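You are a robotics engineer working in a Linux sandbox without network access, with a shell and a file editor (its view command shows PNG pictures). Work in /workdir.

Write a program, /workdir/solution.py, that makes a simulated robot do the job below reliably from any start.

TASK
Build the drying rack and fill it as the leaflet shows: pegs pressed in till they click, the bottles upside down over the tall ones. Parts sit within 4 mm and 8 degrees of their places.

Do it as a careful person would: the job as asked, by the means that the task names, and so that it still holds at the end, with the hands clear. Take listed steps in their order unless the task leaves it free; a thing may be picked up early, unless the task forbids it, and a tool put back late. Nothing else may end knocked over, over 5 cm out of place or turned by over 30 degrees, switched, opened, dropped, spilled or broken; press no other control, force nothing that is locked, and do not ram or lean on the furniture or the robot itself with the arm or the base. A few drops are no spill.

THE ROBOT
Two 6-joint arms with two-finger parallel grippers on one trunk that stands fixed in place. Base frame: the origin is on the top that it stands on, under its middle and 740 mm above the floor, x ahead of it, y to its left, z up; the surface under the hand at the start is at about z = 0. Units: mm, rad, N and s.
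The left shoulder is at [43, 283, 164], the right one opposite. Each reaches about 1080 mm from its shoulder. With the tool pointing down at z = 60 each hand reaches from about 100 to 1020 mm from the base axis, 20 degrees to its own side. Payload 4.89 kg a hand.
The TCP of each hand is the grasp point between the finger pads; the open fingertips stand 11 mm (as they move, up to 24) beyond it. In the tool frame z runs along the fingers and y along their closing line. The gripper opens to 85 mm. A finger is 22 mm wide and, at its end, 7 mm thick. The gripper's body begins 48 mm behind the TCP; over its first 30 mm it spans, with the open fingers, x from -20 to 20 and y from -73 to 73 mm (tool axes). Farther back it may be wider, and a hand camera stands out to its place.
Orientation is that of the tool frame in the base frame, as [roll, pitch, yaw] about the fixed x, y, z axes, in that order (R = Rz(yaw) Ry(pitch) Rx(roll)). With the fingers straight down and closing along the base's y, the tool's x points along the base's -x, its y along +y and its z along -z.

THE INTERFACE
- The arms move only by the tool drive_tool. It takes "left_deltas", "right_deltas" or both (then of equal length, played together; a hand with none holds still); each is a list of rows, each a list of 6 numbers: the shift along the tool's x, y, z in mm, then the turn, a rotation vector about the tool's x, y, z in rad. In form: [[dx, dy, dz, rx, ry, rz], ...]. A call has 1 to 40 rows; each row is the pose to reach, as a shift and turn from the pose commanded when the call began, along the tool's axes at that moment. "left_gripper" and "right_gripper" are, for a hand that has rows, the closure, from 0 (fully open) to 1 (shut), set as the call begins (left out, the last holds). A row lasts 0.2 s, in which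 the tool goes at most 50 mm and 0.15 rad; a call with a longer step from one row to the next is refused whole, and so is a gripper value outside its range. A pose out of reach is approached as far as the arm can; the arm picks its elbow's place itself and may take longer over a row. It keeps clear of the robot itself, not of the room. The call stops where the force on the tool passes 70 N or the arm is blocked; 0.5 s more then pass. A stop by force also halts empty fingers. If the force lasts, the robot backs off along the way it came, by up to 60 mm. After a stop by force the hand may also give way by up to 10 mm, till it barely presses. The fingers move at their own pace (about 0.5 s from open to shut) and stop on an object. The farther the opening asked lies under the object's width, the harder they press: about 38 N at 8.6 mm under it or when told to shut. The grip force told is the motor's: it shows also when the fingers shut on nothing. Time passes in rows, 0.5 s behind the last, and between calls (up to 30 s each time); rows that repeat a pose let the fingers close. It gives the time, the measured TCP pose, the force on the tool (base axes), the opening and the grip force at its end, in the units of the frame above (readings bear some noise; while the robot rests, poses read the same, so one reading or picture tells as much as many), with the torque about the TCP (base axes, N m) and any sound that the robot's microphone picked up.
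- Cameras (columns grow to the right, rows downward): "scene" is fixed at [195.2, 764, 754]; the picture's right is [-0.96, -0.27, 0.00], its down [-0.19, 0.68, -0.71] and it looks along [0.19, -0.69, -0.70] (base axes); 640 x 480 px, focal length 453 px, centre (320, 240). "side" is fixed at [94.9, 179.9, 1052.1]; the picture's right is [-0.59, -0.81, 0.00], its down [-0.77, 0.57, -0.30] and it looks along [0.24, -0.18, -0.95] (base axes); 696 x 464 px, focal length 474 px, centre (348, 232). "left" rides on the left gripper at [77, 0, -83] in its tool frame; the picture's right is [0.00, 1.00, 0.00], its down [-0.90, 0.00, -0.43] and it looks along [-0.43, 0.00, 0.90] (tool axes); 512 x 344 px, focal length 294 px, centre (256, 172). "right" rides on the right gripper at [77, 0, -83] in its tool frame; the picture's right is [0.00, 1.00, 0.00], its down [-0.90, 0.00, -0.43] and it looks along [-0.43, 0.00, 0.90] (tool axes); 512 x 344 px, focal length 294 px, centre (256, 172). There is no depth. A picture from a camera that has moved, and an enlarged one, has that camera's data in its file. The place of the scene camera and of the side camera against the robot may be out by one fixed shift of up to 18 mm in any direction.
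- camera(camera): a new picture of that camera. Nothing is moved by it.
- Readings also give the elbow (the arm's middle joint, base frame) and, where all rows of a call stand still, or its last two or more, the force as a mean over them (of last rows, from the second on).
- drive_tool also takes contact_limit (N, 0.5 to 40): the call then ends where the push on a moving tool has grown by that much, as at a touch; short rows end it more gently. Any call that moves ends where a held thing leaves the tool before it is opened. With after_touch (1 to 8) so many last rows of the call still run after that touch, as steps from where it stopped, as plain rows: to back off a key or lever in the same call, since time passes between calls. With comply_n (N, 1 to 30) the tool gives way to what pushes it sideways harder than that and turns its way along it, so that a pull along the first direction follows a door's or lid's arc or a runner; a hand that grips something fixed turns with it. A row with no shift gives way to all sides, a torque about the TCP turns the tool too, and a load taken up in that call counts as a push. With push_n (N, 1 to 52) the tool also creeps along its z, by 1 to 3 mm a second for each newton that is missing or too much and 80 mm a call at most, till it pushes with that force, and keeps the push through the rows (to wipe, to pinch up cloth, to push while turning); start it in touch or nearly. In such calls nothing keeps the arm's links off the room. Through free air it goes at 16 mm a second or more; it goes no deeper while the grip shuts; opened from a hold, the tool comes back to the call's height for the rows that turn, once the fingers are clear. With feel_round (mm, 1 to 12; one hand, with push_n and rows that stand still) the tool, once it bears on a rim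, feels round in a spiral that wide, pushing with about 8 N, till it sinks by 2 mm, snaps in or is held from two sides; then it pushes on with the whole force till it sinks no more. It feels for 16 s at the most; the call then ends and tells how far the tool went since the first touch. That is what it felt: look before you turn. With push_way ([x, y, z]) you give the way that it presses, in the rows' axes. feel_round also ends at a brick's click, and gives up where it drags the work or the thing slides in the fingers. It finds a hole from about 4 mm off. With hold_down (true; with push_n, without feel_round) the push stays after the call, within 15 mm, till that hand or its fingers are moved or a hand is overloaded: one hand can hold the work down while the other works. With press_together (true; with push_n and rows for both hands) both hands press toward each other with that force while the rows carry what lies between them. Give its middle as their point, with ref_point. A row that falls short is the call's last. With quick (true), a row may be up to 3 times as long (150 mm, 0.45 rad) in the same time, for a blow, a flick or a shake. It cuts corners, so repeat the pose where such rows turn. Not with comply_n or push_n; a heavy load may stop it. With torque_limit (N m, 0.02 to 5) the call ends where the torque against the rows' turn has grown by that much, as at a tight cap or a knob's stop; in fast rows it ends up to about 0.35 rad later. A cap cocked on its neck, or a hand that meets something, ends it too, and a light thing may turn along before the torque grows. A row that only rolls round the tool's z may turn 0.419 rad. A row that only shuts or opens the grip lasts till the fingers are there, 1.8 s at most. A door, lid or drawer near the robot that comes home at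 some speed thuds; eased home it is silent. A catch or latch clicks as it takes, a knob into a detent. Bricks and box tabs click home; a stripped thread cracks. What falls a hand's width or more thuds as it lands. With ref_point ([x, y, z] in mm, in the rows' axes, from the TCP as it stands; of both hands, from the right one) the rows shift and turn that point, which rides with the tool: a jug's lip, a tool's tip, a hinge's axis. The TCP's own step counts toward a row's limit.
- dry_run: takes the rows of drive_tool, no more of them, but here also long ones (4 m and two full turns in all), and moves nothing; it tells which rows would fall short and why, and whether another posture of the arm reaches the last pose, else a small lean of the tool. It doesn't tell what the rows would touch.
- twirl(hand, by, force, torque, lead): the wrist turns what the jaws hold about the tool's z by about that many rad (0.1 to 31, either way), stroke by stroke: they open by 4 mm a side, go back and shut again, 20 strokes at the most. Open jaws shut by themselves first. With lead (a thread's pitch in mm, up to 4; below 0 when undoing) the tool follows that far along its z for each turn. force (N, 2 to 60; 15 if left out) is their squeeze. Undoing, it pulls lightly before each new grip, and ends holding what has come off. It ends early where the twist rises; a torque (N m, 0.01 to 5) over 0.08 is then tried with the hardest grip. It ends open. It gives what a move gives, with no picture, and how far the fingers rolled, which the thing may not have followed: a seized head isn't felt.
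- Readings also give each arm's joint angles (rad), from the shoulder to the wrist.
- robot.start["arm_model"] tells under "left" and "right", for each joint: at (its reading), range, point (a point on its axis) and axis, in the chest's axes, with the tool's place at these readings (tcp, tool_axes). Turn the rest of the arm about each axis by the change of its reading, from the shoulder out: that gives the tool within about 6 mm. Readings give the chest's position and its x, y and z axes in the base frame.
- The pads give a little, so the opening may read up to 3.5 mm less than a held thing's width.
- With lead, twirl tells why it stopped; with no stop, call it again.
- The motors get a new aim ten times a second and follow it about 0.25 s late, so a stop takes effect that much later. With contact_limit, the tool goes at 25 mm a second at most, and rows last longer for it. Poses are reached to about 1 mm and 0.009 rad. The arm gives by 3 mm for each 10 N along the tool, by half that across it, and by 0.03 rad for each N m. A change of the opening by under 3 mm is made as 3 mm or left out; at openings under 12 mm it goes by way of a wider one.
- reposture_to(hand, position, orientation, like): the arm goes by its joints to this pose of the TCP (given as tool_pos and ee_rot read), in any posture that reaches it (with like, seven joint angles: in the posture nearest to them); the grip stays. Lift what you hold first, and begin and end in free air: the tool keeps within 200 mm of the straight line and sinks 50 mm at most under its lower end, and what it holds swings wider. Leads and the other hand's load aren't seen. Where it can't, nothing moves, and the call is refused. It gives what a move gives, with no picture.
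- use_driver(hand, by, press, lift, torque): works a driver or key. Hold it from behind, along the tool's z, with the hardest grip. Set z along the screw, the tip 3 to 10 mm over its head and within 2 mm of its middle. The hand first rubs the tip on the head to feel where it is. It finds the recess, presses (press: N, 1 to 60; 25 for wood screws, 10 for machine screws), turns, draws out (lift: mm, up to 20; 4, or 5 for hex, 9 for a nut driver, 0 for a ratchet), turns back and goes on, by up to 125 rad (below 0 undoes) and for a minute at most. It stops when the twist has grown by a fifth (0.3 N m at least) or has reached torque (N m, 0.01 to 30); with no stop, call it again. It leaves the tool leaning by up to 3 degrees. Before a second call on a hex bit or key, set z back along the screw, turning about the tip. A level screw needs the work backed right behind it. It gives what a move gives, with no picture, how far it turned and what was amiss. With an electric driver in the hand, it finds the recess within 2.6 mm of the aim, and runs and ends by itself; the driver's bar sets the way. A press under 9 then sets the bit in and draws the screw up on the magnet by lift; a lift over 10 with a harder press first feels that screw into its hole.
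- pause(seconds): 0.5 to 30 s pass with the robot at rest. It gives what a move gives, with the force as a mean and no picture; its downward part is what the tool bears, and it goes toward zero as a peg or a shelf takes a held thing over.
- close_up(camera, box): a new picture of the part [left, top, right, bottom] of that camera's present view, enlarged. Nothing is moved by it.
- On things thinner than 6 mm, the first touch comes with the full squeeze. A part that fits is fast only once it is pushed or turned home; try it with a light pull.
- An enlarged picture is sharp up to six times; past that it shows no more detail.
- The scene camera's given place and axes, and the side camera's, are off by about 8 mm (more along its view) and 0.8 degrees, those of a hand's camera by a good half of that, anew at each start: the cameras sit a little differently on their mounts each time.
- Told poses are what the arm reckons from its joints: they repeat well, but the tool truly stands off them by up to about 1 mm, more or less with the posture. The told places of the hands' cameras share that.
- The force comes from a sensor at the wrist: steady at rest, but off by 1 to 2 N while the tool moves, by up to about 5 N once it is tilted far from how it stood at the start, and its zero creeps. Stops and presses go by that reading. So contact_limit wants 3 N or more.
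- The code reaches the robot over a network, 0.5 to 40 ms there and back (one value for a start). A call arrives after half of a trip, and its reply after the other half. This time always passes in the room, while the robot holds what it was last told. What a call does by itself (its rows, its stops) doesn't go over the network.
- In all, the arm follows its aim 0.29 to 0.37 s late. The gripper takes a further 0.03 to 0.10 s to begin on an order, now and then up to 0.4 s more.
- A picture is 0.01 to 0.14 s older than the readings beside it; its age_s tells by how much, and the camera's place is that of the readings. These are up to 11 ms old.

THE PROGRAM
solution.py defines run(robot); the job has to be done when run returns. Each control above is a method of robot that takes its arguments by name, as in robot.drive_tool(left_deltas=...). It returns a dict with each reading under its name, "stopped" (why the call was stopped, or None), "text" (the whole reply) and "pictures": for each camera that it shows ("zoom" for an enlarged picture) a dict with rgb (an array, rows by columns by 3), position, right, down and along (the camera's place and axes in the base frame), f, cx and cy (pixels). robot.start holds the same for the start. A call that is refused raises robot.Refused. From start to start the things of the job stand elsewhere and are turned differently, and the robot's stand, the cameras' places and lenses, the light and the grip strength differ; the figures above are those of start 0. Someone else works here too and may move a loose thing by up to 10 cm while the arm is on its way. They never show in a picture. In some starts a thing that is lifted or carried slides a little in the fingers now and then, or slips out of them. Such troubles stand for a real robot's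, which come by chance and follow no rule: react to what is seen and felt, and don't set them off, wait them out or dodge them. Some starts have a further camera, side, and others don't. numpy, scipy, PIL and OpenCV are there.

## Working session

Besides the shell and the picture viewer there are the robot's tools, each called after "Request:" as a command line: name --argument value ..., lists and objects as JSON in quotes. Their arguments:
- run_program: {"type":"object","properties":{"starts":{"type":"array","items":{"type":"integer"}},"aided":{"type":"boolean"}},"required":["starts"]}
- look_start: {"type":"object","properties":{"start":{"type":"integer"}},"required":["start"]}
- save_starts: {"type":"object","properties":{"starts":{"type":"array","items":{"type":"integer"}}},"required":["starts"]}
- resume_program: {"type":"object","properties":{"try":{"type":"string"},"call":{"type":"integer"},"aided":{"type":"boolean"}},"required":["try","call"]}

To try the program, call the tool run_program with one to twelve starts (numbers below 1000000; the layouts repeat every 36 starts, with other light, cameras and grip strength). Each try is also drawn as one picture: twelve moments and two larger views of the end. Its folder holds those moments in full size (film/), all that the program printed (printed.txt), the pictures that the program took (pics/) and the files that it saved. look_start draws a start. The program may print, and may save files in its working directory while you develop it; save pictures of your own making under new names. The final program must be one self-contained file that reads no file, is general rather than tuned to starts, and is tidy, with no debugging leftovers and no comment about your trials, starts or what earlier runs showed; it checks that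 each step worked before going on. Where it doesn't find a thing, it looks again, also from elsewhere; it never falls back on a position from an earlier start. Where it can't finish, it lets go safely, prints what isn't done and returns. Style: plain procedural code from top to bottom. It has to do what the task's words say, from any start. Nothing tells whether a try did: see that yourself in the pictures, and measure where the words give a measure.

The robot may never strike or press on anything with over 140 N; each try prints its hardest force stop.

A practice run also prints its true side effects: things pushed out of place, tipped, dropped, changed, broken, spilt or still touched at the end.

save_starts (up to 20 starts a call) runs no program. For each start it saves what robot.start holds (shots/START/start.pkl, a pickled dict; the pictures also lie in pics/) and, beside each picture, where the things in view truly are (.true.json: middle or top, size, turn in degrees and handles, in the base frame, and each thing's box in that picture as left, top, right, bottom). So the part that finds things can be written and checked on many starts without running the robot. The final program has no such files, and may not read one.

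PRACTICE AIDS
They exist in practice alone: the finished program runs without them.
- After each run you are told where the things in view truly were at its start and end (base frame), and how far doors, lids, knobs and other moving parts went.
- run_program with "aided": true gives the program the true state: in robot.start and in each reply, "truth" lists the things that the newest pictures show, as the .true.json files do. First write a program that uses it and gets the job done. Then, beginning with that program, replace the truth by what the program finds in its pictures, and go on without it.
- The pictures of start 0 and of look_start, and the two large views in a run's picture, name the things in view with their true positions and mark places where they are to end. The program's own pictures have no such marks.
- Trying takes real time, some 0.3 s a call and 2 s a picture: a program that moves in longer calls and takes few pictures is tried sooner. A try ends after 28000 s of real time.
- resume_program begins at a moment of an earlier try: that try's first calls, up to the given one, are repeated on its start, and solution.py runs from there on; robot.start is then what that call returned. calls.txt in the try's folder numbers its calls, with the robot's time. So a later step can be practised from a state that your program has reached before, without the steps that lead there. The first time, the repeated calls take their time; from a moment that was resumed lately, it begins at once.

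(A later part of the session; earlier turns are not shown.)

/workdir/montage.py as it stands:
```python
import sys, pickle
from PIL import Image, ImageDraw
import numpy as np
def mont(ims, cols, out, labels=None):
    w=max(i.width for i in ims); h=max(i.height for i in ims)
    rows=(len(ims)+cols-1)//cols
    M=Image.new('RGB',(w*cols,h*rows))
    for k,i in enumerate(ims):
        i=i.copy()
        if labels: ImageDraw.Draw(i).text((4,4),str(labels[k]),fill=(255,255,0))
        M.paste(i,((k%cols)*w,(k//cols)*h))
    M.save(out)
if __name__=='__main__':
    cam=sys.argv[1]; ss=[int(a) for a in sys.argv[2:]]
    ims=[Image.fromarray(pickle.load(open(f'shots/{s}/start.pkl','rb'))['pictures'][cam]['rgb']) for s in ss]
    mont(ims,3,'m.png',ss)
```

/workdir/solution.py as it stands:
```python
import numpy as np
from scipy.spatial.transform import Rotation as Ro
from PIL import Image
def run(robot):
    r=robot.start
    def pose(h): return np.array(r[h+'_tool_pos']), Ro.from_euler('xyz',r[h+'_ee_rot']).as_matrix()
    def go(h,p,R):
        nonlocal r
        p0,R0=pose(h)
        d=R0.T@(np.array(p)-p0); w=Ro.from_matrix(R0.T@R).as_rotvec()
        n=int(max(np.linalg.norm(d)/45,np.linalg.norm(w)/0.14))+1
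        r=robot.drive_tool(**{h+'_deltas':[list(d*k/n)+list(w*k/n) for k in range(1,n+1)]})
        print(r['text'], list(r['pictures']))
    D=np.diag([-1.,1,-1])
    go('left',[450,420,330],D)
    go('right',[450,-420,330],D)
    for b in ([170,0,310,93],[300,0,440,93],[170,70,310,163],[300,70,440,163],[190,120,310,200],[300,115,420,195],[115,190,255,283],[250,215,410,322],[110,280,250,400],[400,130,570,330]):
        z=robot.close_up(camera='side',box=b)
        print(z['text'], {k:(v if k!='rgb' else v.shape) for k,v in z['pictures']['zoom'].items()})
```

```bash
cd /workdir; ls -R runs/003_start7; head -70 runs/003_start7/printed.txt; cat runs/003_start7/calls.txt; python3 - <<'E'
from montage import mont
from PIL import Image
import glob
f=sorted(glob.glob('runs/003_start7/pics/*zoom*.png'))
mont([Image.open(x) for x in f[:6]],2,'m.png')
mont([Image.open(x) for x in f[6:]],2,'m2.png')
E
```

```text
runs/003_start7:
calls.txt
film
film.png
pics
printed.txt
solution.py

runs/003_start7/film:
00_0s.png
01_0s.png
02_0s.png
03_0s.png
04_0s.png
05_0s.png
06_4s.png
07_4s.png
08_4s.png
09_4s.png
10_4s.png
11_4s.png

runs/003_start7/pics:
000_left.json
000_left.png
000_right.json
000_right.png
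000_scene.json
000_scene.png
000_side.json
000_side.png
003_zoom.json
003_zoom.png
004_zoom.json
004_zoom.png
005_zoom.json
005_zoom.png
006_zoom.json
006_zoom.png
007_zoom.json
007_zoom.png
008_zoom.json
008_zoom.png
009_zoom.json
009_zoom.png
010_zoom.json
010_zoom.png
011_zoom.json
011_zoom.png
012_zoom.json
012_zoom.png
time: 2.5
left_tool_pos: [449.1, 419.5, 330.4]
left_ee_rot: [-3.138, 0.003, 3.14]
left_contact_force: [-0.1, -0.4, 0.2]
left_moment: [0.06, -0.05, 0.0]
left_finger_gap: 85.2
left_grip_force: 0.0
left_joint angles: [-0.353, -0.304, 0.0, 1.868, 1.566, 1.567, -0.354]
left_elbow: [-56.9, 369.1, 569.9]
right_tool_pos: [519.7, -310.8, 268.0]
right_ee_rot: [-3.142, 0.002, -3.141]
right_contact_force: [0.0, -0.2, -0.1]
right_moment: [0.03, 0.01, 0.01]
right_finger_gap: 85.2
right_grip_force: 0.0
right_joint angles: [-0.054, -0.073, 0.0, 1.845, 1.773, 1.571, -0.054]
right_elbow: [28.8, -411.1, 587.9]
left joints allow a turn about the tool's z of: [2.618, -3.316]
chest position: [0.1, -0.0, 164.0]
chest axes: [[1.0, 0.0001, 0.0], [-0.0001, 1.0, 0.0], [0.0, 0.0, 1.0]] []
time: 4.0
left_tool_pos: [449.5, 419.4, 330.4]
left_ee_rot: [3.142, 0.0, 3.14]
left_contact_force: [-0.2, -0.5, 0.1]
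left_moment: [0.08, -0.06, 0.01]
left_finger_gap: 85.2
left_grip_force: 0.0
left_joint angles: [-0.349, -0.302, 0.0, 1.866, 1.566, 1.571, -0.351]
left_elbow: [-56.1, 370.1, 570.1]
right_tool_pos: [449.8, -419.8, 329.9]
right_ee_rot: [3.14, 0.003, -3.141]
right_contact_force: [0.1, 0.3, -0.5]
right_moment: [-0.05, 0.06, -0.01]
right_finger_gap: 85.2
right_grip_force: 0.0
right_joint angles: [-0.353, -0.304, 0.0, 1.869, 1.569, 1.567, -0.353]
right_elbow: [-57.0, -370.0, 570.0]
right joints allow a turn about the tool's z of: [3.316, -2.618]
chest position: [0.1, -0.0, 164.0]
chest axes: [[1.0, -0.0001, 0.0], [0.0001, 1.0, 0.0], [0.0, 0.0, 1.0]] []
4.97 times; it has an f, cx and cy of its own {'position': array([  65.7,  -31.2, 1043.3]), 'right': array([-0.1155, -0.9933,  0.    ]), 'down': array([-0.9573,  0.1113, -0.2669]), 'along': array([ 0.2652, -0.0308, -0.9637]), 'f': 2769.3, 'cx': 884.9, 'cy': 1153.4, 'age_s': 0.062, 'rgb': (464, 696, 3)}
4.97 times; it has an f, cx and cy of its own {'position': array([  65.7,  -31.2, 1043.3]), 'right': array([-0.1155, -0.9933,  0.    ]), 'down': array([-0.9573,  0.1113, -0.2669]), 'along': array([ 0.2652, -0.0308, -0.9637]), 'f': 2769.3, 'cx': 238.6, 'cy': 1153.4, 'age_s': 0.102, 'rgb': (464, 696, 3)}
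4.97 times; it has an f, cx and cy of its own {'position': array([  65.7,  -31.2, 1043.3]), 'right': array([-0.1155, -0.9933,  0.    ]), 'down': array([-0.9573,  0.1113, -0.2669]), 'along': array([ 0.2652, -0.0308, -0.9637]), 'f': 2769.3, 'cx': 884.9, 'cy': 806.2, 'age_s': 0.085, 'rgb': (464, 696, 3)}
4.97 times; it has an f, cx and cy of its own {'position': array([  65.7,  -31.2, 1043.3]), 'right': array([-0.1155, -0.9933,  0.    ]), 'down': array([-0.9573,  0.1113, -0.2669]), 'along': array([ 0.2652, -0.0308, -0.9637]), 'f': 2769.3, 'cx': 238.6, 'cy': 806.2, 'age_s': 0.068, 'rgb': (464, 696, 3)}
5.80 times; it has an f, cx and cy of its own {'position': array([  65.7,  -31.2, 1043.3]), 'right': array([-0.1155, -0.9933,  0.    ]), 'down': array([-0.9573,  0.1113, -0.2669]), 'along': array([ 0.2652, -0.0308, -0.9637]), 'f': 3230.9, 'cx': 916.4, 'cy': 649.6, 'age_s': 0.108, 'rgb': (464, 696, 3)}
5.80 times; it has an f, cx and cy of its own {'position': array([  65.7,  -31.2, 1043.3]), 'right': array([-0.1155, -0.9933,  0.    ]), 'down': array([-0.9573,  0.1113, -0.2669]), 'along': array([ 0.2652, -0.0308, -0.9637]), 'f': 3230.9, 'cx': 278.4, 'cy': 678.6, 'age_s': 0.081, 'rgb': (464, 696, 3)}
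4.97 times; it has an f, cx and cy of its own {'position': array([  65.7,  -31.2, 1043.3]), 'right': array([-0.1155, -0.9933,  0.    ]), 'down': array([-0.9573,  0.1113, -0.2669]), 'along': array([ 0.2652, -0.0308, -0.9637]), 'f': 2769.3, 'cx': 1158.3, 'cy': 209.6, 'age_s': 0.064, 'rgb': (464, 696, 3)}
4.34 times; it has an f, cx and cy of its own {'position': array([  65.7,  -31.2, 1043.3]), 'right': array([-0.1155, -0.9933,  0.    ]), 'down': array([-0.9573,  0.1113, -0.2669]), 'along': array([ 0.2652, -0.0308, -0.9637]), 'f': 2415.6, 'cx': 426.1, 'cy': 73.7, 'age_s': 0.104, 'rgb': (464, 696, 3)}
3.87 times; it has an f, cx and cy of its own {'position': array([  65.7,  -31.2, 1043.3]), 'right': array([-0.1155, -0.9933,  0.    ]), 'down': array([-0.9573,  0.1113, -0.2669]), 'along': array([ 0.2652, -0.0308, -0.9637]), 'f': 2153.9, 'cx': 997.6, 'cy': -185.6, 'age_s': 0.077, 'rgb': (464, 696, 3)}
2.32 times; it has an f, cx and cy of its own {'position': array([  65.7,  -31.2, 1043.3]), 'right': array([-0.1155, -0.9933,  0.    ]), 'down': array([-0.9573,  0.1113, -0.2669]), 'along': array([ 0.2652, -0.0308, -0.9637]), 'f': 1292.4, 'cx': 30.2, 'cy': 236.6, 'age_s': 0.117, 'rgb': (464, 696, 3)}
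1 2.5 s drive_tool
2 4.0 s drive_tool
3 4.0 s close_up
4 4.1 s close_up
5 4.1 s close_up
6 4.2 s close_up
7 4.2 s close_up
8 4.2 s close_up
9 4.3 s close_up
10 4.3 s close_up
11 4.4 s close_up
12 4.4 s close_up
```

View /workdir/m.png

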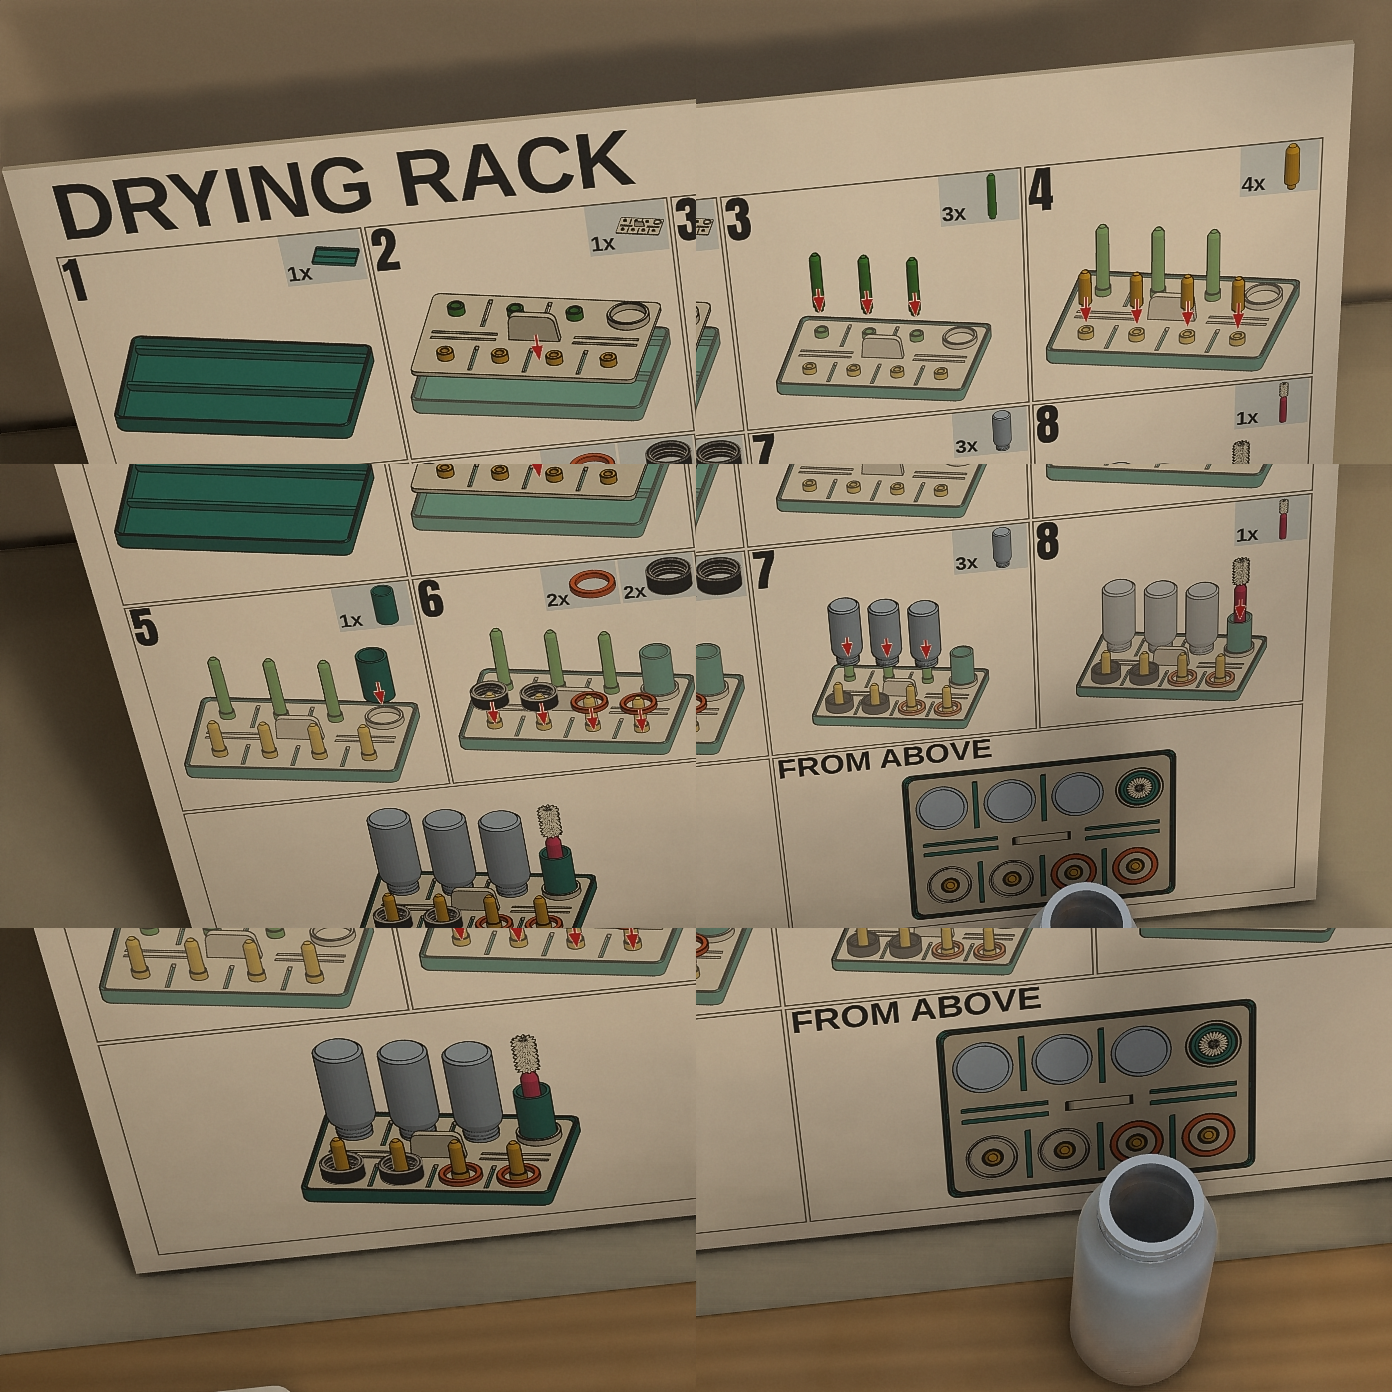

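View /workdir/m2.png

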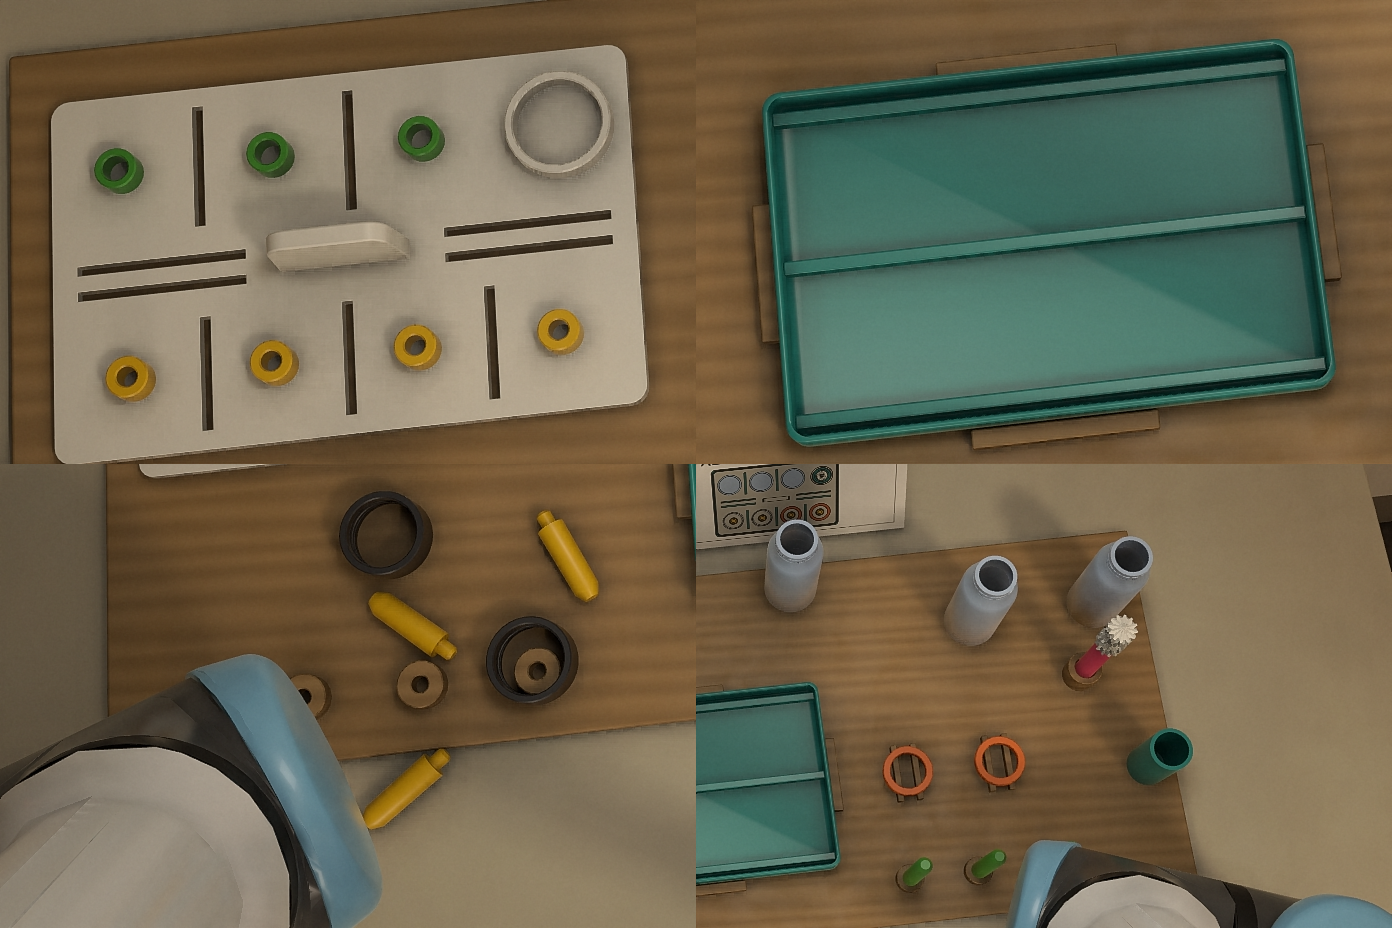

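```bash
cd /workdir; python3 - <<'E'
from montage import mont
from PIL import Image
import pickle
for nm,ss in (('m.png',range(9,23)),('m2.png',range(23,36))):
    ims=[];lab=[]
    for s in ss:
        d=pickle.load(open(f'shots/{s}/start.pkl','rb'))
        for c in ('scene','side'):
            ims.append(Image.fromarray(d['pictures'][c]['rgb']).resize((333,240)));lab.append(f'{s} {c}')
    mont(ims,6,nm,lab)
E
```

```text
(no output)
```

View /workdir/m.png

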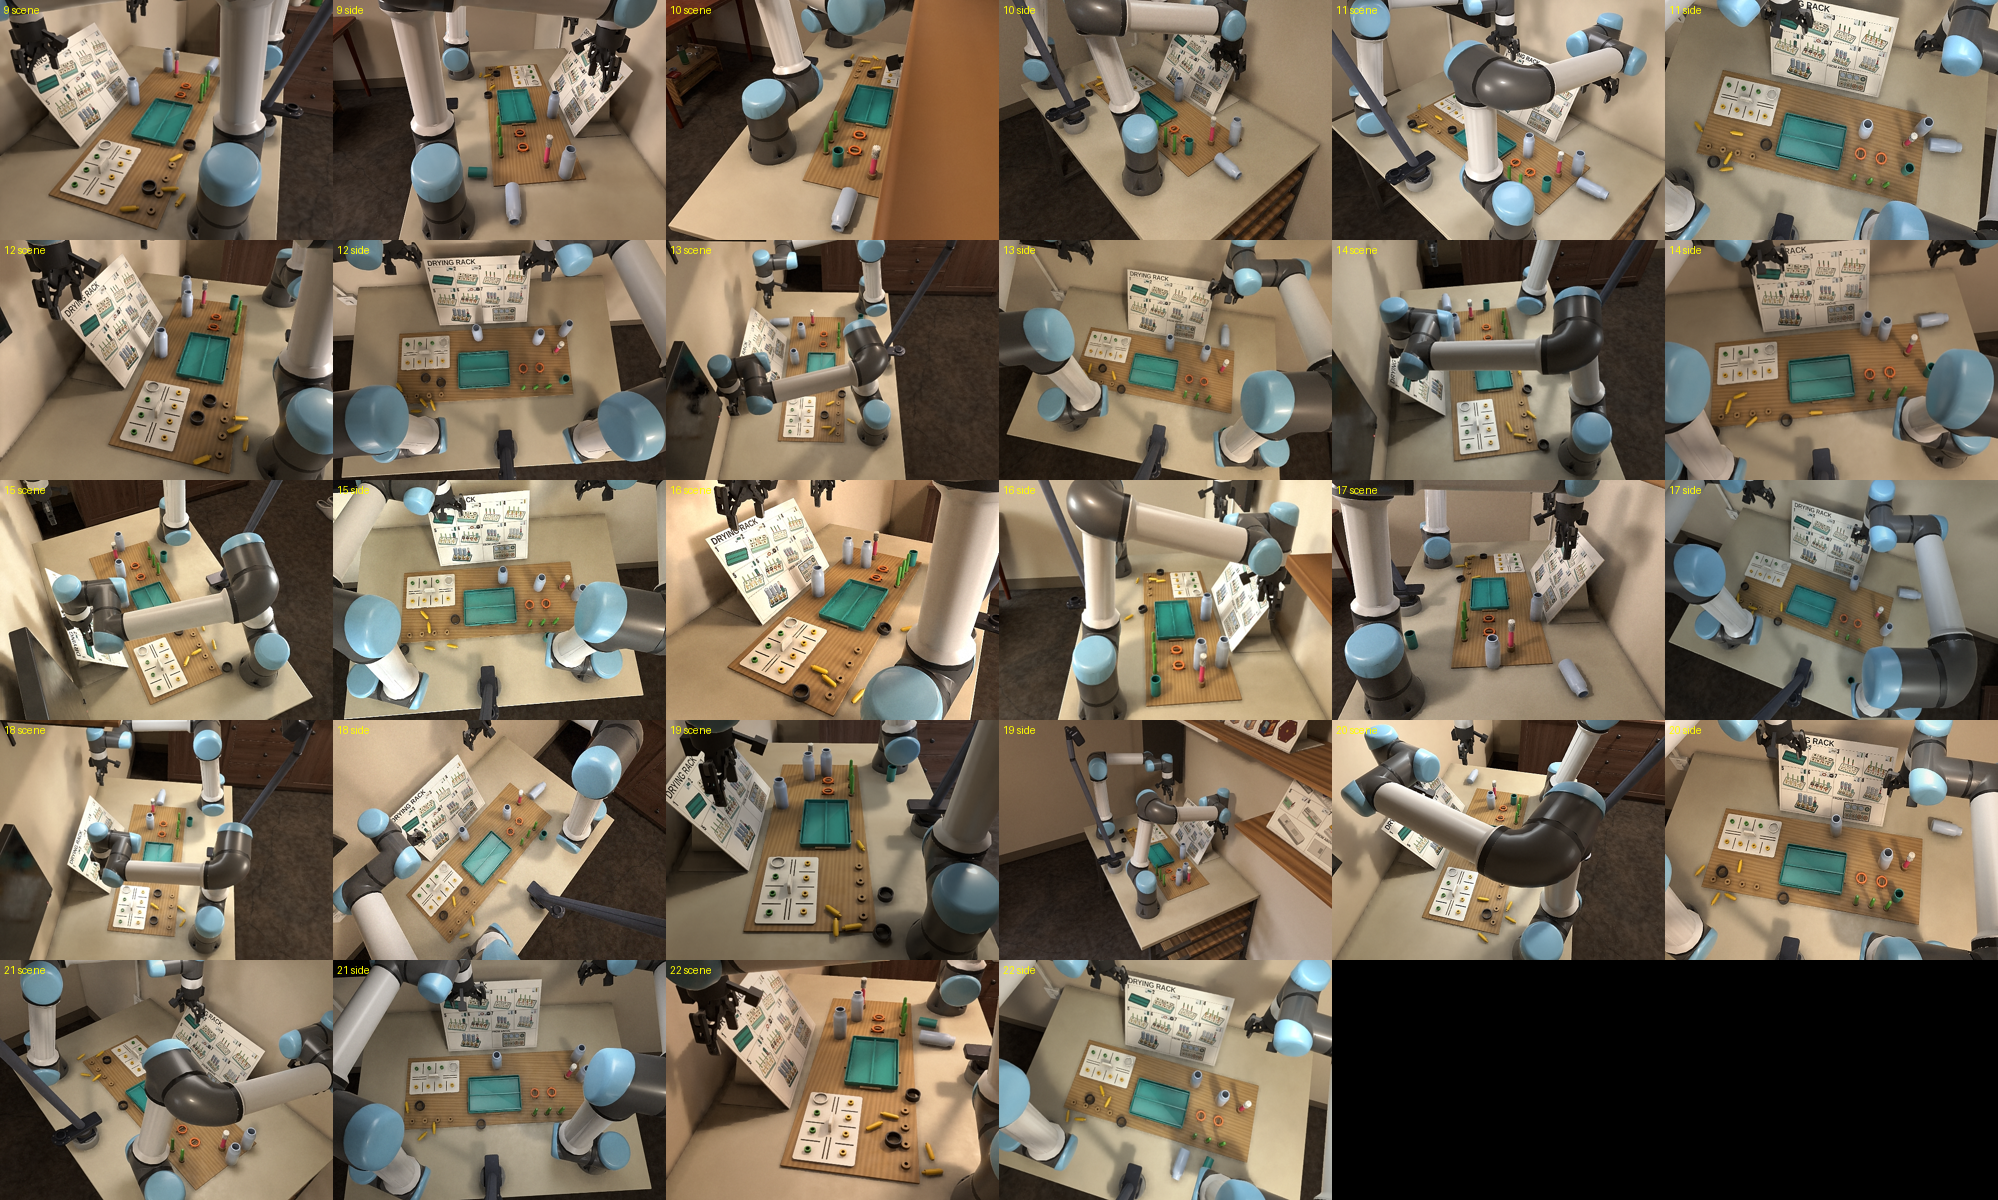

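View /workdir/m2.png

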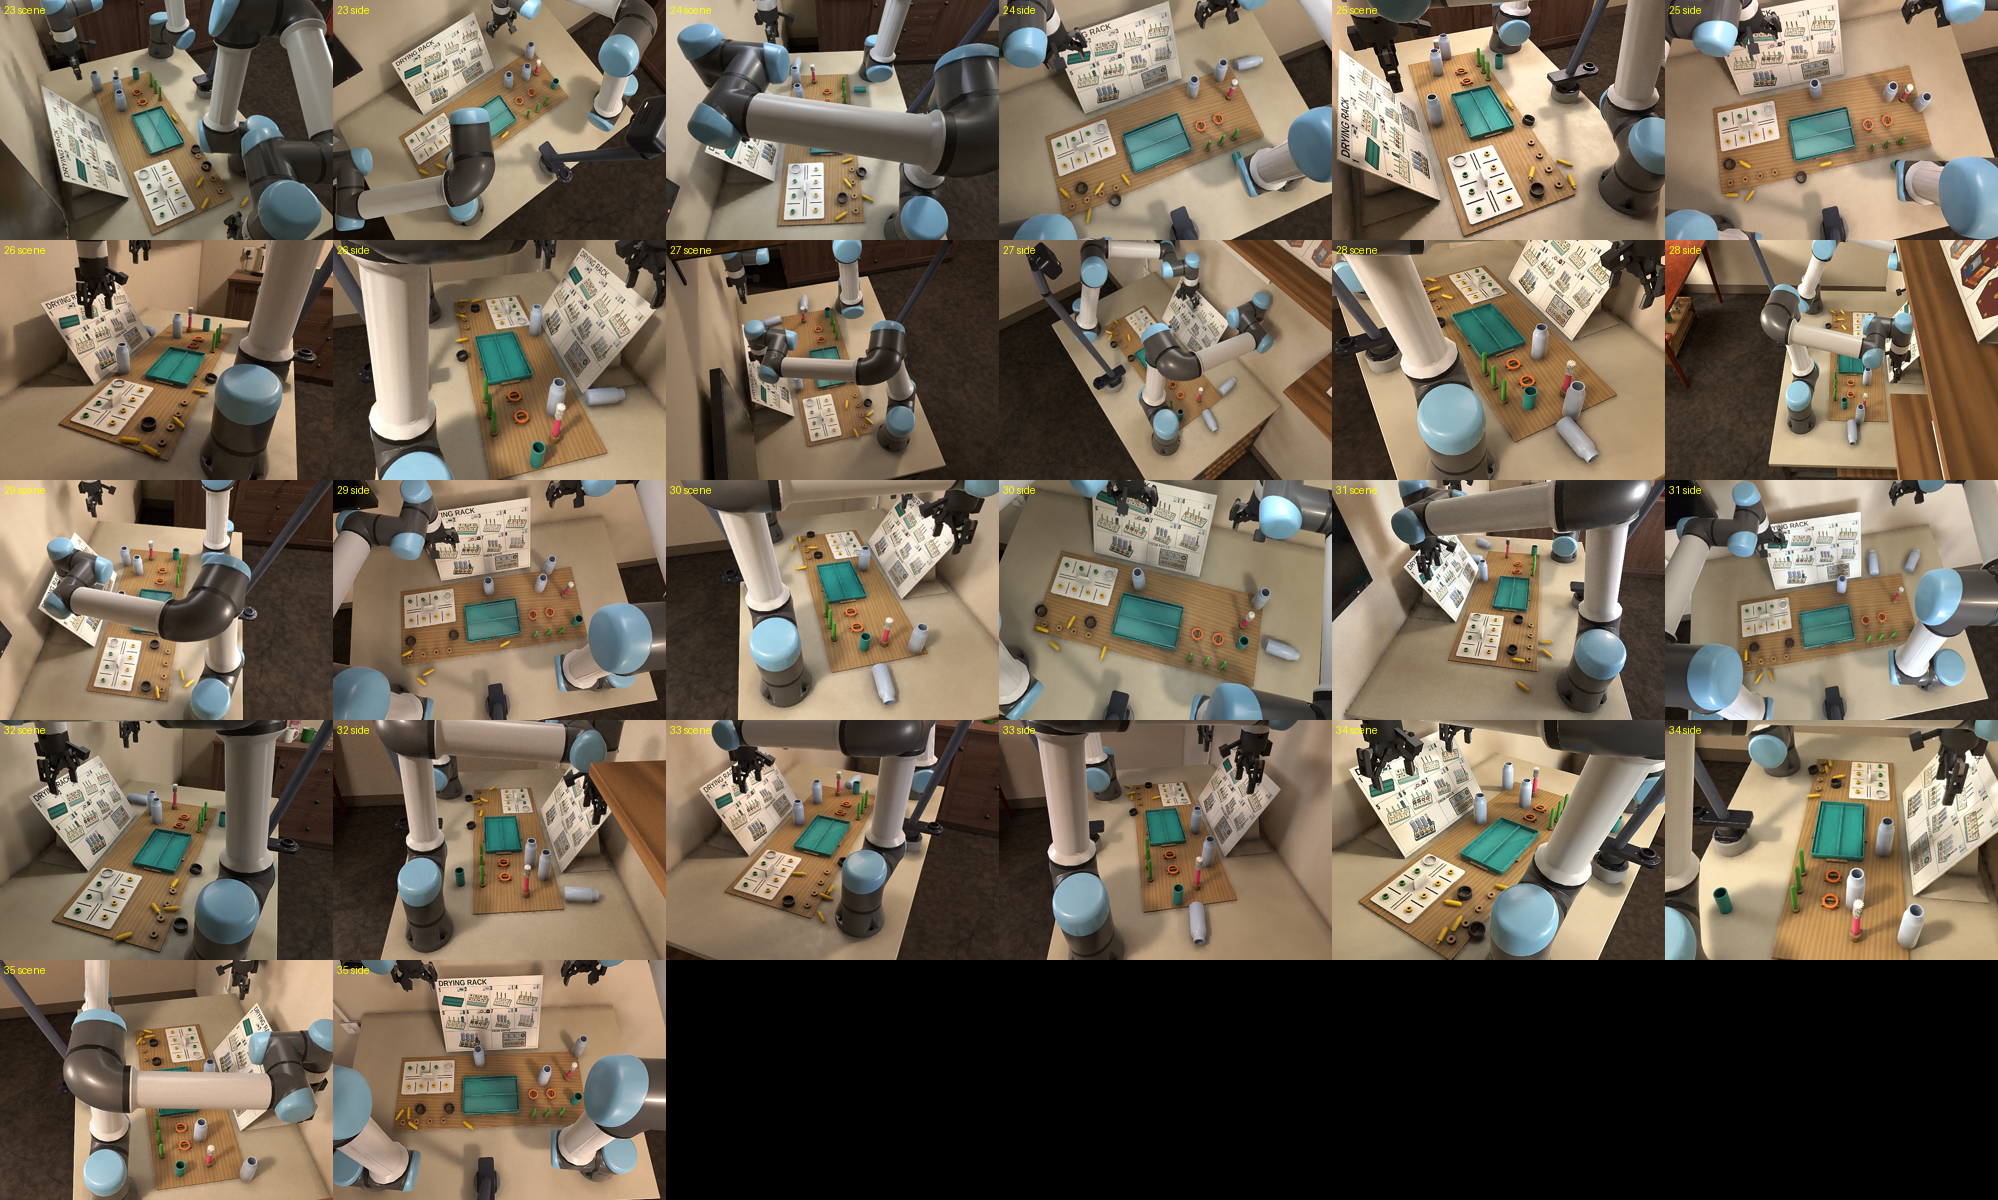

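```bash
mkdir -p /workdir/dev; cd /workdir/dev; cat > kin0.py <<'E'
import time, pickle
import cv2
import numpy as np
from scipy.spatial.transform import Rotation

X, Y, Z = np.eye(3)
SIDE = {"left": -1.0, "right": 1.0}
BASE = np.array([60.0, -420.0, 164.0])
state = {}

def unit(v):
    v = np.asarray(v, float)
    return v / np.linalg.norm(v, axis=-1, keepdims=True)

def frame(pos, z, x):
    z = unit(z); x = unit(x - z * np.dot(x, z))
    T = np.eye(4); T[:3, :3] = np.column_stack([x, np.cross(z, x), z]); T[:3, 3] = pos
    return T

def mirror(hand, T):
    m = np.array([1, SIDE[hand], 1, 1])
    return T * m[:, None] * m[None, :]

def forward(hand, q):
    q = np.asarray(q, float); s = np.sin; c = np.cos
    a = [q[..., i, None] for i in range(6)]
    e = c(a[0]) * X + s(a[0]) * Y; n = c(a[0]) * Y - s(a[0]) * X
    elbow = BASE + 425 * (s(a[1]) * e + c(a[1]) * Z)
    w1 = elbow + 392 * (s(a[1] + a[2]) * e + c(a[1] + a[2]) * Z)
    ph = a[1] + a[2] - a[3]
    u = c(ph) * e - s(ph) * Z; w = -c(ph) * Z - s(ph) * e
    tz = w * s(a[4]) + n * c(a[4])
    tx = -u * c(a[5]) - np.cross(tz, u) * s(a[5])
    T = np.zeros(q.shape[:-1] + (4, 4)); T[..., 3, 3] = 1
    T[..., :3, 0], T[..., :3, 1], T[..., :3, 2] = tx, np.cross(tz, tx), tz
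    T[..., :3, 3] = w1 + 134 * n + 100 * u + 242 * tz
    return mirror(hand, T)

def inverse(hand, T):
    T = mirror(hand, np.asarray(T)); tx, tz = T[..., :3, 0], T[..., :3, 2]
    p = T[..., :3, 3] - 242 * tz - BASE
    with np.errstate(invalid="ignore"):
        q1 = np.arctan2(p[..., 1], p[..., 0]) - np.arcsin(134 / np.hypot(p[..., 0], p[..., 1]))
        c, s = np.cos(q1)[..., None], np.sin(q1)[..., None]
        e, n = c * X + s * Y, c * Y - s * X
        q5 = np.arccos((tz * n).sum(-1))
        ph = np.arctan2(-(tz * e).sum(-1), -tz[..., 2])
        u = np.cos(ph)[..., None] * e - np.sin(ph)[..., None] * Z
        w = p - 100 * u
        r, h = (w * e).sum(-1), w[..., 2]
        q3 = np.arccos((r * r + h * h - 425 ** 2 - 392 ** 2) / (2 * 425 * 392))
        q2 = np.arctan2(r, h) - np.arctan2(392 * np.sin(q3), 425 + 392 * np.cos(q3))
    q4 = (q2 + q3 - ph + 1.3) % (2 * np.pi) - 1.3
    q6 = np.arctan2(-(tx * np.cross(tz, u)).sum(-1), -(tx * u).sum(-1))
    return np.stack([q1, q2, q3, q4, q5, q6], -1)

def pose(hand):
    r = state["now"]; T = np.eye(4)
    T[:3, :3] = Rotation.from_euler("xyz", r[hand + "_ee_rot"]).as_matrix(); T[:3, 3] = r[hand + "_tool_pos"]
    return T

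def joints(hand):
    return np.array(state["now"][hand + "_joint angles"])[[0, 1, 3, 4, 5, 6]]

def drive(paths, **kw):
    for hand, P in paths.items():
        D = np.linalg.inv(pose(hand)) @ np.array(P)
        kw[hand + "_deltas"] = np.hstack([D[:, :3, 3], Rotation.from_matrix(D[:, :3, :3]).as_rotvec()]).tolist()
    t=time.time()
    state["now"] = state["robot"].drive_tool(**kw)
    if state['now']['stopped']: print('STOPPED', state['now']['stopped'])
    return state["now"]

def gap_between(A, B):
    return np.linalg.norm(A[:3, 3] - B[:3, 3]), Rotation.from_matrix(A[:3, :3].T @ B[:3, :3]).magnitude()

def jmove(goals, settle=2, **kw):
    qs={h:(inverse(h,g) if np.shape(g)==(4,4) else np.array(g)) for h,g in goals.items()}
    q0={h:inverse(h,pose(h)) for h in qs}
    n=1
    while True:
        P={h:forward(h,np.linspace(q0[h],qs[h],n+1)) for h in qs}
        if all(max(d/45,a/0.14)<1 for h in P for d,a in [gap_between(P[h][i],P[h][i+1]) for i in range(n)]): break
        n+=1
    P={h:list(p[1:])+[p[-1]]*settle for h,p in P.items()}
    for i in range(0,n+settle,38):
        r=drive({h:p[i:i+38] for h,p in P.items()},**kw)
    for h in qs:
        d,a=gap_between(pose(h),P[h][-1])
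        if d>2: print('off',h,d,a,r['text'])
    return r

def line(hand,T,step=45,settle=2,**kw):
    A=pose(hand); d,a=gap_between(A,T); n=int(max(d/step,a/0.14))+1
    w=Rotation.from_matrix(A[:3,:3].T@T[:3,:3]).as_rotvec(); P=[]
    for k in range(1,n+1):
        B=A.copy(); B[:3,3]+= (T[:3,3]-A[:3,3])*k/n; B[:3,:3]=A[:3,:3]@Rotation.from_rotvec(w*k/n).as_matrix(); P.append(B)
    return drive({hand:P+[T]*settle},**kw)

CAM=np.eye(4); CAM[:3,:3]=np.array([[0,1,0],[-0.9028,0,-0.4302],[-0.4302,0,0.9028]]).T; CAM[:3,3]=[77,0,-83]
def campose(target,dist,az,el,roll=None):
    """tool pose so the camera looks at target from azimuth az, elevation el"""
    az,el=np.radians([az,el])
    v=np.array([np.cos(az)*np.cos(el),np.sin(az)*np.cos(el),np.sin(el)])
    right=np.array([np.sin(az),-np.cos(az),0]) if roll is None else np.array([np.sin(np.radians(roll)),-np.cos(np.radians(roll)),0])
    return frame(np.array(target)+v*dist,-v,right)@np.linalg.inv(CAM)
shots=[]
def snap(cam,box=None,tag=''):
    t=time.time()
    r=state['robot'].camera(camera=cam) if box is None else state['robot'].close_up(camera=cam,box=[float(b) for b in box])
    p=dict(list(r['pictures'].values())[0]); p['cam']=cam; p['tag']=tag
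    p['tool']={h:pose(h) for h in SIDE}; p['q']={h:joints(h) for h in SIDE}; p['gap']={h:state['now'][h+'_finger_gap'] for h in SIDE}
    shots.append(p); return p
def project(p,P):
    d=np.asarray(P,float)-p['position']; z=d@p['along']
    return np.stack([p['cx']+p['f']*(d@p['right'])/z,p['cy']+p['f']*(d@p['down'])/z],-1)
def zoomat(cam,P,half,tag=''):
    C=pose(cam)@CAM; d=np.linalg.inv(C)@np.append(P,1); f=state['robot'].start['pictures'][cam]['f']
    u,v=256+f*d[0]/d[2],172+f*d[1]/d[2]; h=max(half*f/d[2],172/6); w=h*512/344
    u=np.clip(u,w,512-w); v=np.clip(v,h,344-h)
    return snap(cam,[u-w,v-h,u+w,v+h],tag)
def save(): pickle.dump(shots,open('shots.pkl','wb'))
E
cat > e1.py <<'E'
def run(robot):
    state.update(robot=robot, now=robot.start); t0=time.time()
    D=lambda p: frame(p,-Z,-X)
    jmove({'left':D([450,420,330]),'right':D([450,-420,330])})
    deck=np.array([410,250,12.])
    for az,el,roll in ((180,90,None),(180,50,None),(180,80,100),(180,80,260),(180,80,10),(235,50,None),(125,50,None)):
        T=campose(deck,270,az,el,roll); print(np.round(inverse('left',T),2),T[:3,3])
        jmove({'left':T}); print(time.time()-t0, state['now']['time'], gap_between(pose('left'),T))
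        zoomat('left',deck,120,'deck')
        zoomat('left',deck+[40,-81,8],25,'ring')
        zoomat('left',deck+[40,27,8],10,'gs')
        zoomat('left',deck+[-40,27,8],10,'ys')
        print(time.time()-t0)
    tray=np.array([310,-30,20.])
    for az,el,roll in ((180,90,None),(120,50,None),(180,80,100)):
        T=campose(tray,290,az,el,roll); jmove({'left':T}); zoomat('left',tray,130,'tray')
    jmove({'left':D([450,420,330])})
    for az,el,roll in ((180,90,None),(240,50,None),(180,80,260)):
        T=campose(tray,290,az,el,roll); jmove({'right':T}); zoomat('right',tray,130,'tray')
    save()
E
cat kin0.py e1.py > ../solution.py; cd ..; python3 - <<'E'
import sys; sys.path.insert(0,'dev')
from kin0 import *
for s in (0,4,23):
    state['now']=pickle.load(open(f'shots/{s}/start.pkl','rb'))
    for h in SIDE:
        print(gap_between(forward(h,joints(h)),pose(h)), np.round(inverse(h,pose(h))-joints(h),4))
E
```

```text
(np.float64(0.4826903996604986), 0.0008933979022153942) [ 0.0001 -0.001   0.0008 -0.0001 -0.0008 -0.0003]
(np.float64(0.9757515507804871), 0.0023218221185503166) [-0.0004 -0.0009 -0.0007  0.0006 -0.0008 -0.    ]
(np.float64(0.6723904086879181), 0.001747939631494416) [-0.0004  0.0006  0.0007 -0.0003 -0.0005 -0.001 ]
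(np.float64(0.5019988509228767), 0.001824915661312639) [-0.0012 -0.0005 -0.0001  0.0001 -0.0016 -0.0008]
(np.float64(0.4969795039009118), 0.002753302998784586) [-0.0002  0.0008 -0.0003 -0.0019 -0.0013  0.0004]
(np.float64(0.763004069599416), 0.0009856626533619923) [ 0.001   0.0001 -0.0004 -0.0001 -0.0008  0.0016]
```

Request:
run_program --starts '[8]'

```text
start 8: the program ran to its end; ended at 56 s after 49 calls; force stops 0; side effects: none; picture: runs/004_start8/film.png
truly, at the start (base frame, mm): white peg deck middle [410.0, 250.0, 24.0], turned -90.0 degrees; small blue bottle middle [439.0, -157.0, 62.0], turned 45.0 degrees; small blue bottle middle [440.0, -254.0, 62.0], turned -126.0 degrees; small blue bottle middle [456.0, -378.0, 62.0], turned 37.0 degrees; black collar middle [278.0, 333.0, 15.0], turned 59.0 degrees; orange seal middle [315.0, -200.0, 17.0], turned -90.0 degrees; black collar middle [269.0, 223.0, 15.0], turned 87.0 degrees; orange seal middle [315.0, -275.0, 17.0], turned -90.0 degrees; teal brush holder middle [284.0, -340.0, 37.0], turned 38.0 degrees; pink neck brush middle [382.0, -355.0, 70.0], turned -90.0 degrees; tall green peg middle [230.0, -190.0, 51.0], turned -90.0 degrees; tall green peg middle [230.0, -245.0, 51.0], turned -90.0 degrees; tall green peg middle [230.0, -300.0, 51.0], turned -90.0 degrees; short yellow peg middle [305.0, 272.0, 12.0], turned -5.0 degrees; short yellow peg middle [177.0, 250.0, 9.0], turned 132.0 degrees; short yellow peg middle [197.0, 331.0, 12.0], turned 30.0 degrees
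truly, at the end (base frame, mm): white peg deck middle [410.0, 250.0, 24.0], turned -90.0 degrees; small blue bottle middle [439.0, -157.0, 62.0], turned 45.0 degrees; small blue bottle middle [440.0, -254.0, 62.0], turned -126.0 degrees; small blue bottle middle [456.0, -378.0, 62.0], turned 37.0 degrees; black collar middle [278.0, 333.0, 15.0], turned 59.0 degrees; orange seal middle [315.0, -200.0, 17.0], turned -90.0 degrees; black collar middle [269.0, 223.0, 15.0], turned 87.0 degrees; orange seal middle [315.0, -275.0, 17.0], turned -90.0 degrees; teal brush holder middle [284.0, -340.0, 37.0], turned 38.0 degrees; pink neck brush middle [382.0, -355.0, 70.0], turned -90.0 degrees; tall green peg middle [230.0, -190.0, 51.0], turned -90.0 degrees; tall green peg middle [230.0, -245.0, 51.0], turned -90.0 degrees; tall green peg middle [230.0, -300.0, 51.0], turned -90.0 degrees; short yellow peg middle [305.0, 272.0, 12.0], turned -5.0 degrees; short yellow peg middle [177.0, 250.0, 9.0], turned 132.0 degrees; short yellow peg middle [197.0, 331.0, 12.0], turned 30.0 degrees
[0.07 0.11 1.86 1.52 1.54 0.07] [443.80494746 250.         173.95515242]
3.1043758392333984 4.7 (np.float64(0.5081118893101229), 0.005456254839581896)
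4.328993558883667
[ 0.16 -0.54  2.53  2.24  1.61  0.16] [331.79332686 250.         157.79424592]
5.700303077697754 6.8 (np.float64(0.3184529308330697), 0.008255188241014132)
7.064690351486206
[ 0.47 -0.08  2.14  1.93  2.   -0.86] [387.74420069 216.72422026 172.5292738 ]
9.13739013671875 10.2 (np.float64(0.17759111528793337), 0.008652839462208422)
10.345462083816528
[-0.34 -0.44  2.41  1.89  1.13  1.  ] [387.74420069 283.27577974 172.5292738 ]
13.802927494049072 15.5 (np.float64(0.09855499757768364), 0.003570485118764645)
15.170182228088379
[ 0.33 -0.48  2.68  2.77  1.83 -2.71] [349.0762641  244.21638355 165.71107329]
20.219362020492554 23.5 (np.float64(0.6445694169631352), 0.003945570878724658)
21.46501326560974
[ 0.46 -0.17  2.26  2.13  1.82  1.42] [365.14249512 185.93684382 157.79424592]
25.75869655609131 30.2 (np.float64(0.5936135571516431), 0.004342558192823474)
27.088562726974487
[-0.3  -0.56  2.49  2.02  1.33 -1.25] [365.14249512 314.06315618 157.79424592]
29.675437450408936 34.3 (np.float64(0.93039231659842), 0.005720188981728029)
30.91917896270752
off left 2.25610283453572 0.005968448037971186 time: 47.0
left_tool_pos: [451.8, 419.2, 331.1]
left_ee_rot: [-3.141, -0.002, 3.136]
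left_contact_force: [0.2, -0.6, -0.2]
left_mean force: [0.09, -0.09, -0.22]
left_moment: [0.07, 0.03, 0.01]
left_finger_gap: 85.1
left_grip_force: 0.1
left_joint angles: [-0.347, -0.295, 0.0, 1.859, 1.564, 1.571, -0.351]
left_elbow: [-54.1, 371.2, 571.1]
right_tool_pos: [450.0, -419.6, 330.2]
right_ee_rot: [3.141, 0.0, 3.141]
right_contact_force: [0.2, 0.2, 0.1]
right_mean force: [0.08, 0.07, 0.11]
right_moment: [-0.03, 0.05, -0.01]
right_finger_gap: 85.1
right_grip_force: 0.0
right_joint angles: [-0.351, -0.3, 0.0, 1.866, 1.566, 1.569, -0.351]
right_elbow: [-56.1, -369.9, 570.1]
left joints allow a turn about the tool's z of: [2.618, -3.316]
chest position: [0.0, -0.1, 164.1]
chest axes: [[1.0, 0.0, 0.0], [0.0, 1.0, 0.0], [0.0, 0.0, 1.0]]
```

```bash
cd /workdir; ls runs/004_start8; cat > dev/show.py <<'E'
import sys,pickle
sys.path.insert(0,'/workdir')
from montage import mont
from PIL import Image
S=pickle.load(open(sys.argv[1],'rb')); cols=int(sys.argv[2]); idx=eval(sys.argv[3]) if len(sys.argv)>3 else range(len(S))
mont([Image.fromarray(S[i]['rgb']) for i in idx],cols,'/workdir/m.png',[f"{i} {S[i].get('tag','')}" for i in idx])
E
python3 dev/show.py runs/004_start8/shots.pkl 4 "[0,1,2,3,4,5,6,7,8,12,16,20,28,29,31,32]"
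```

```text
calls.txt
film
film.png
pics
printed.txt
shots.pkl
solution.py
```

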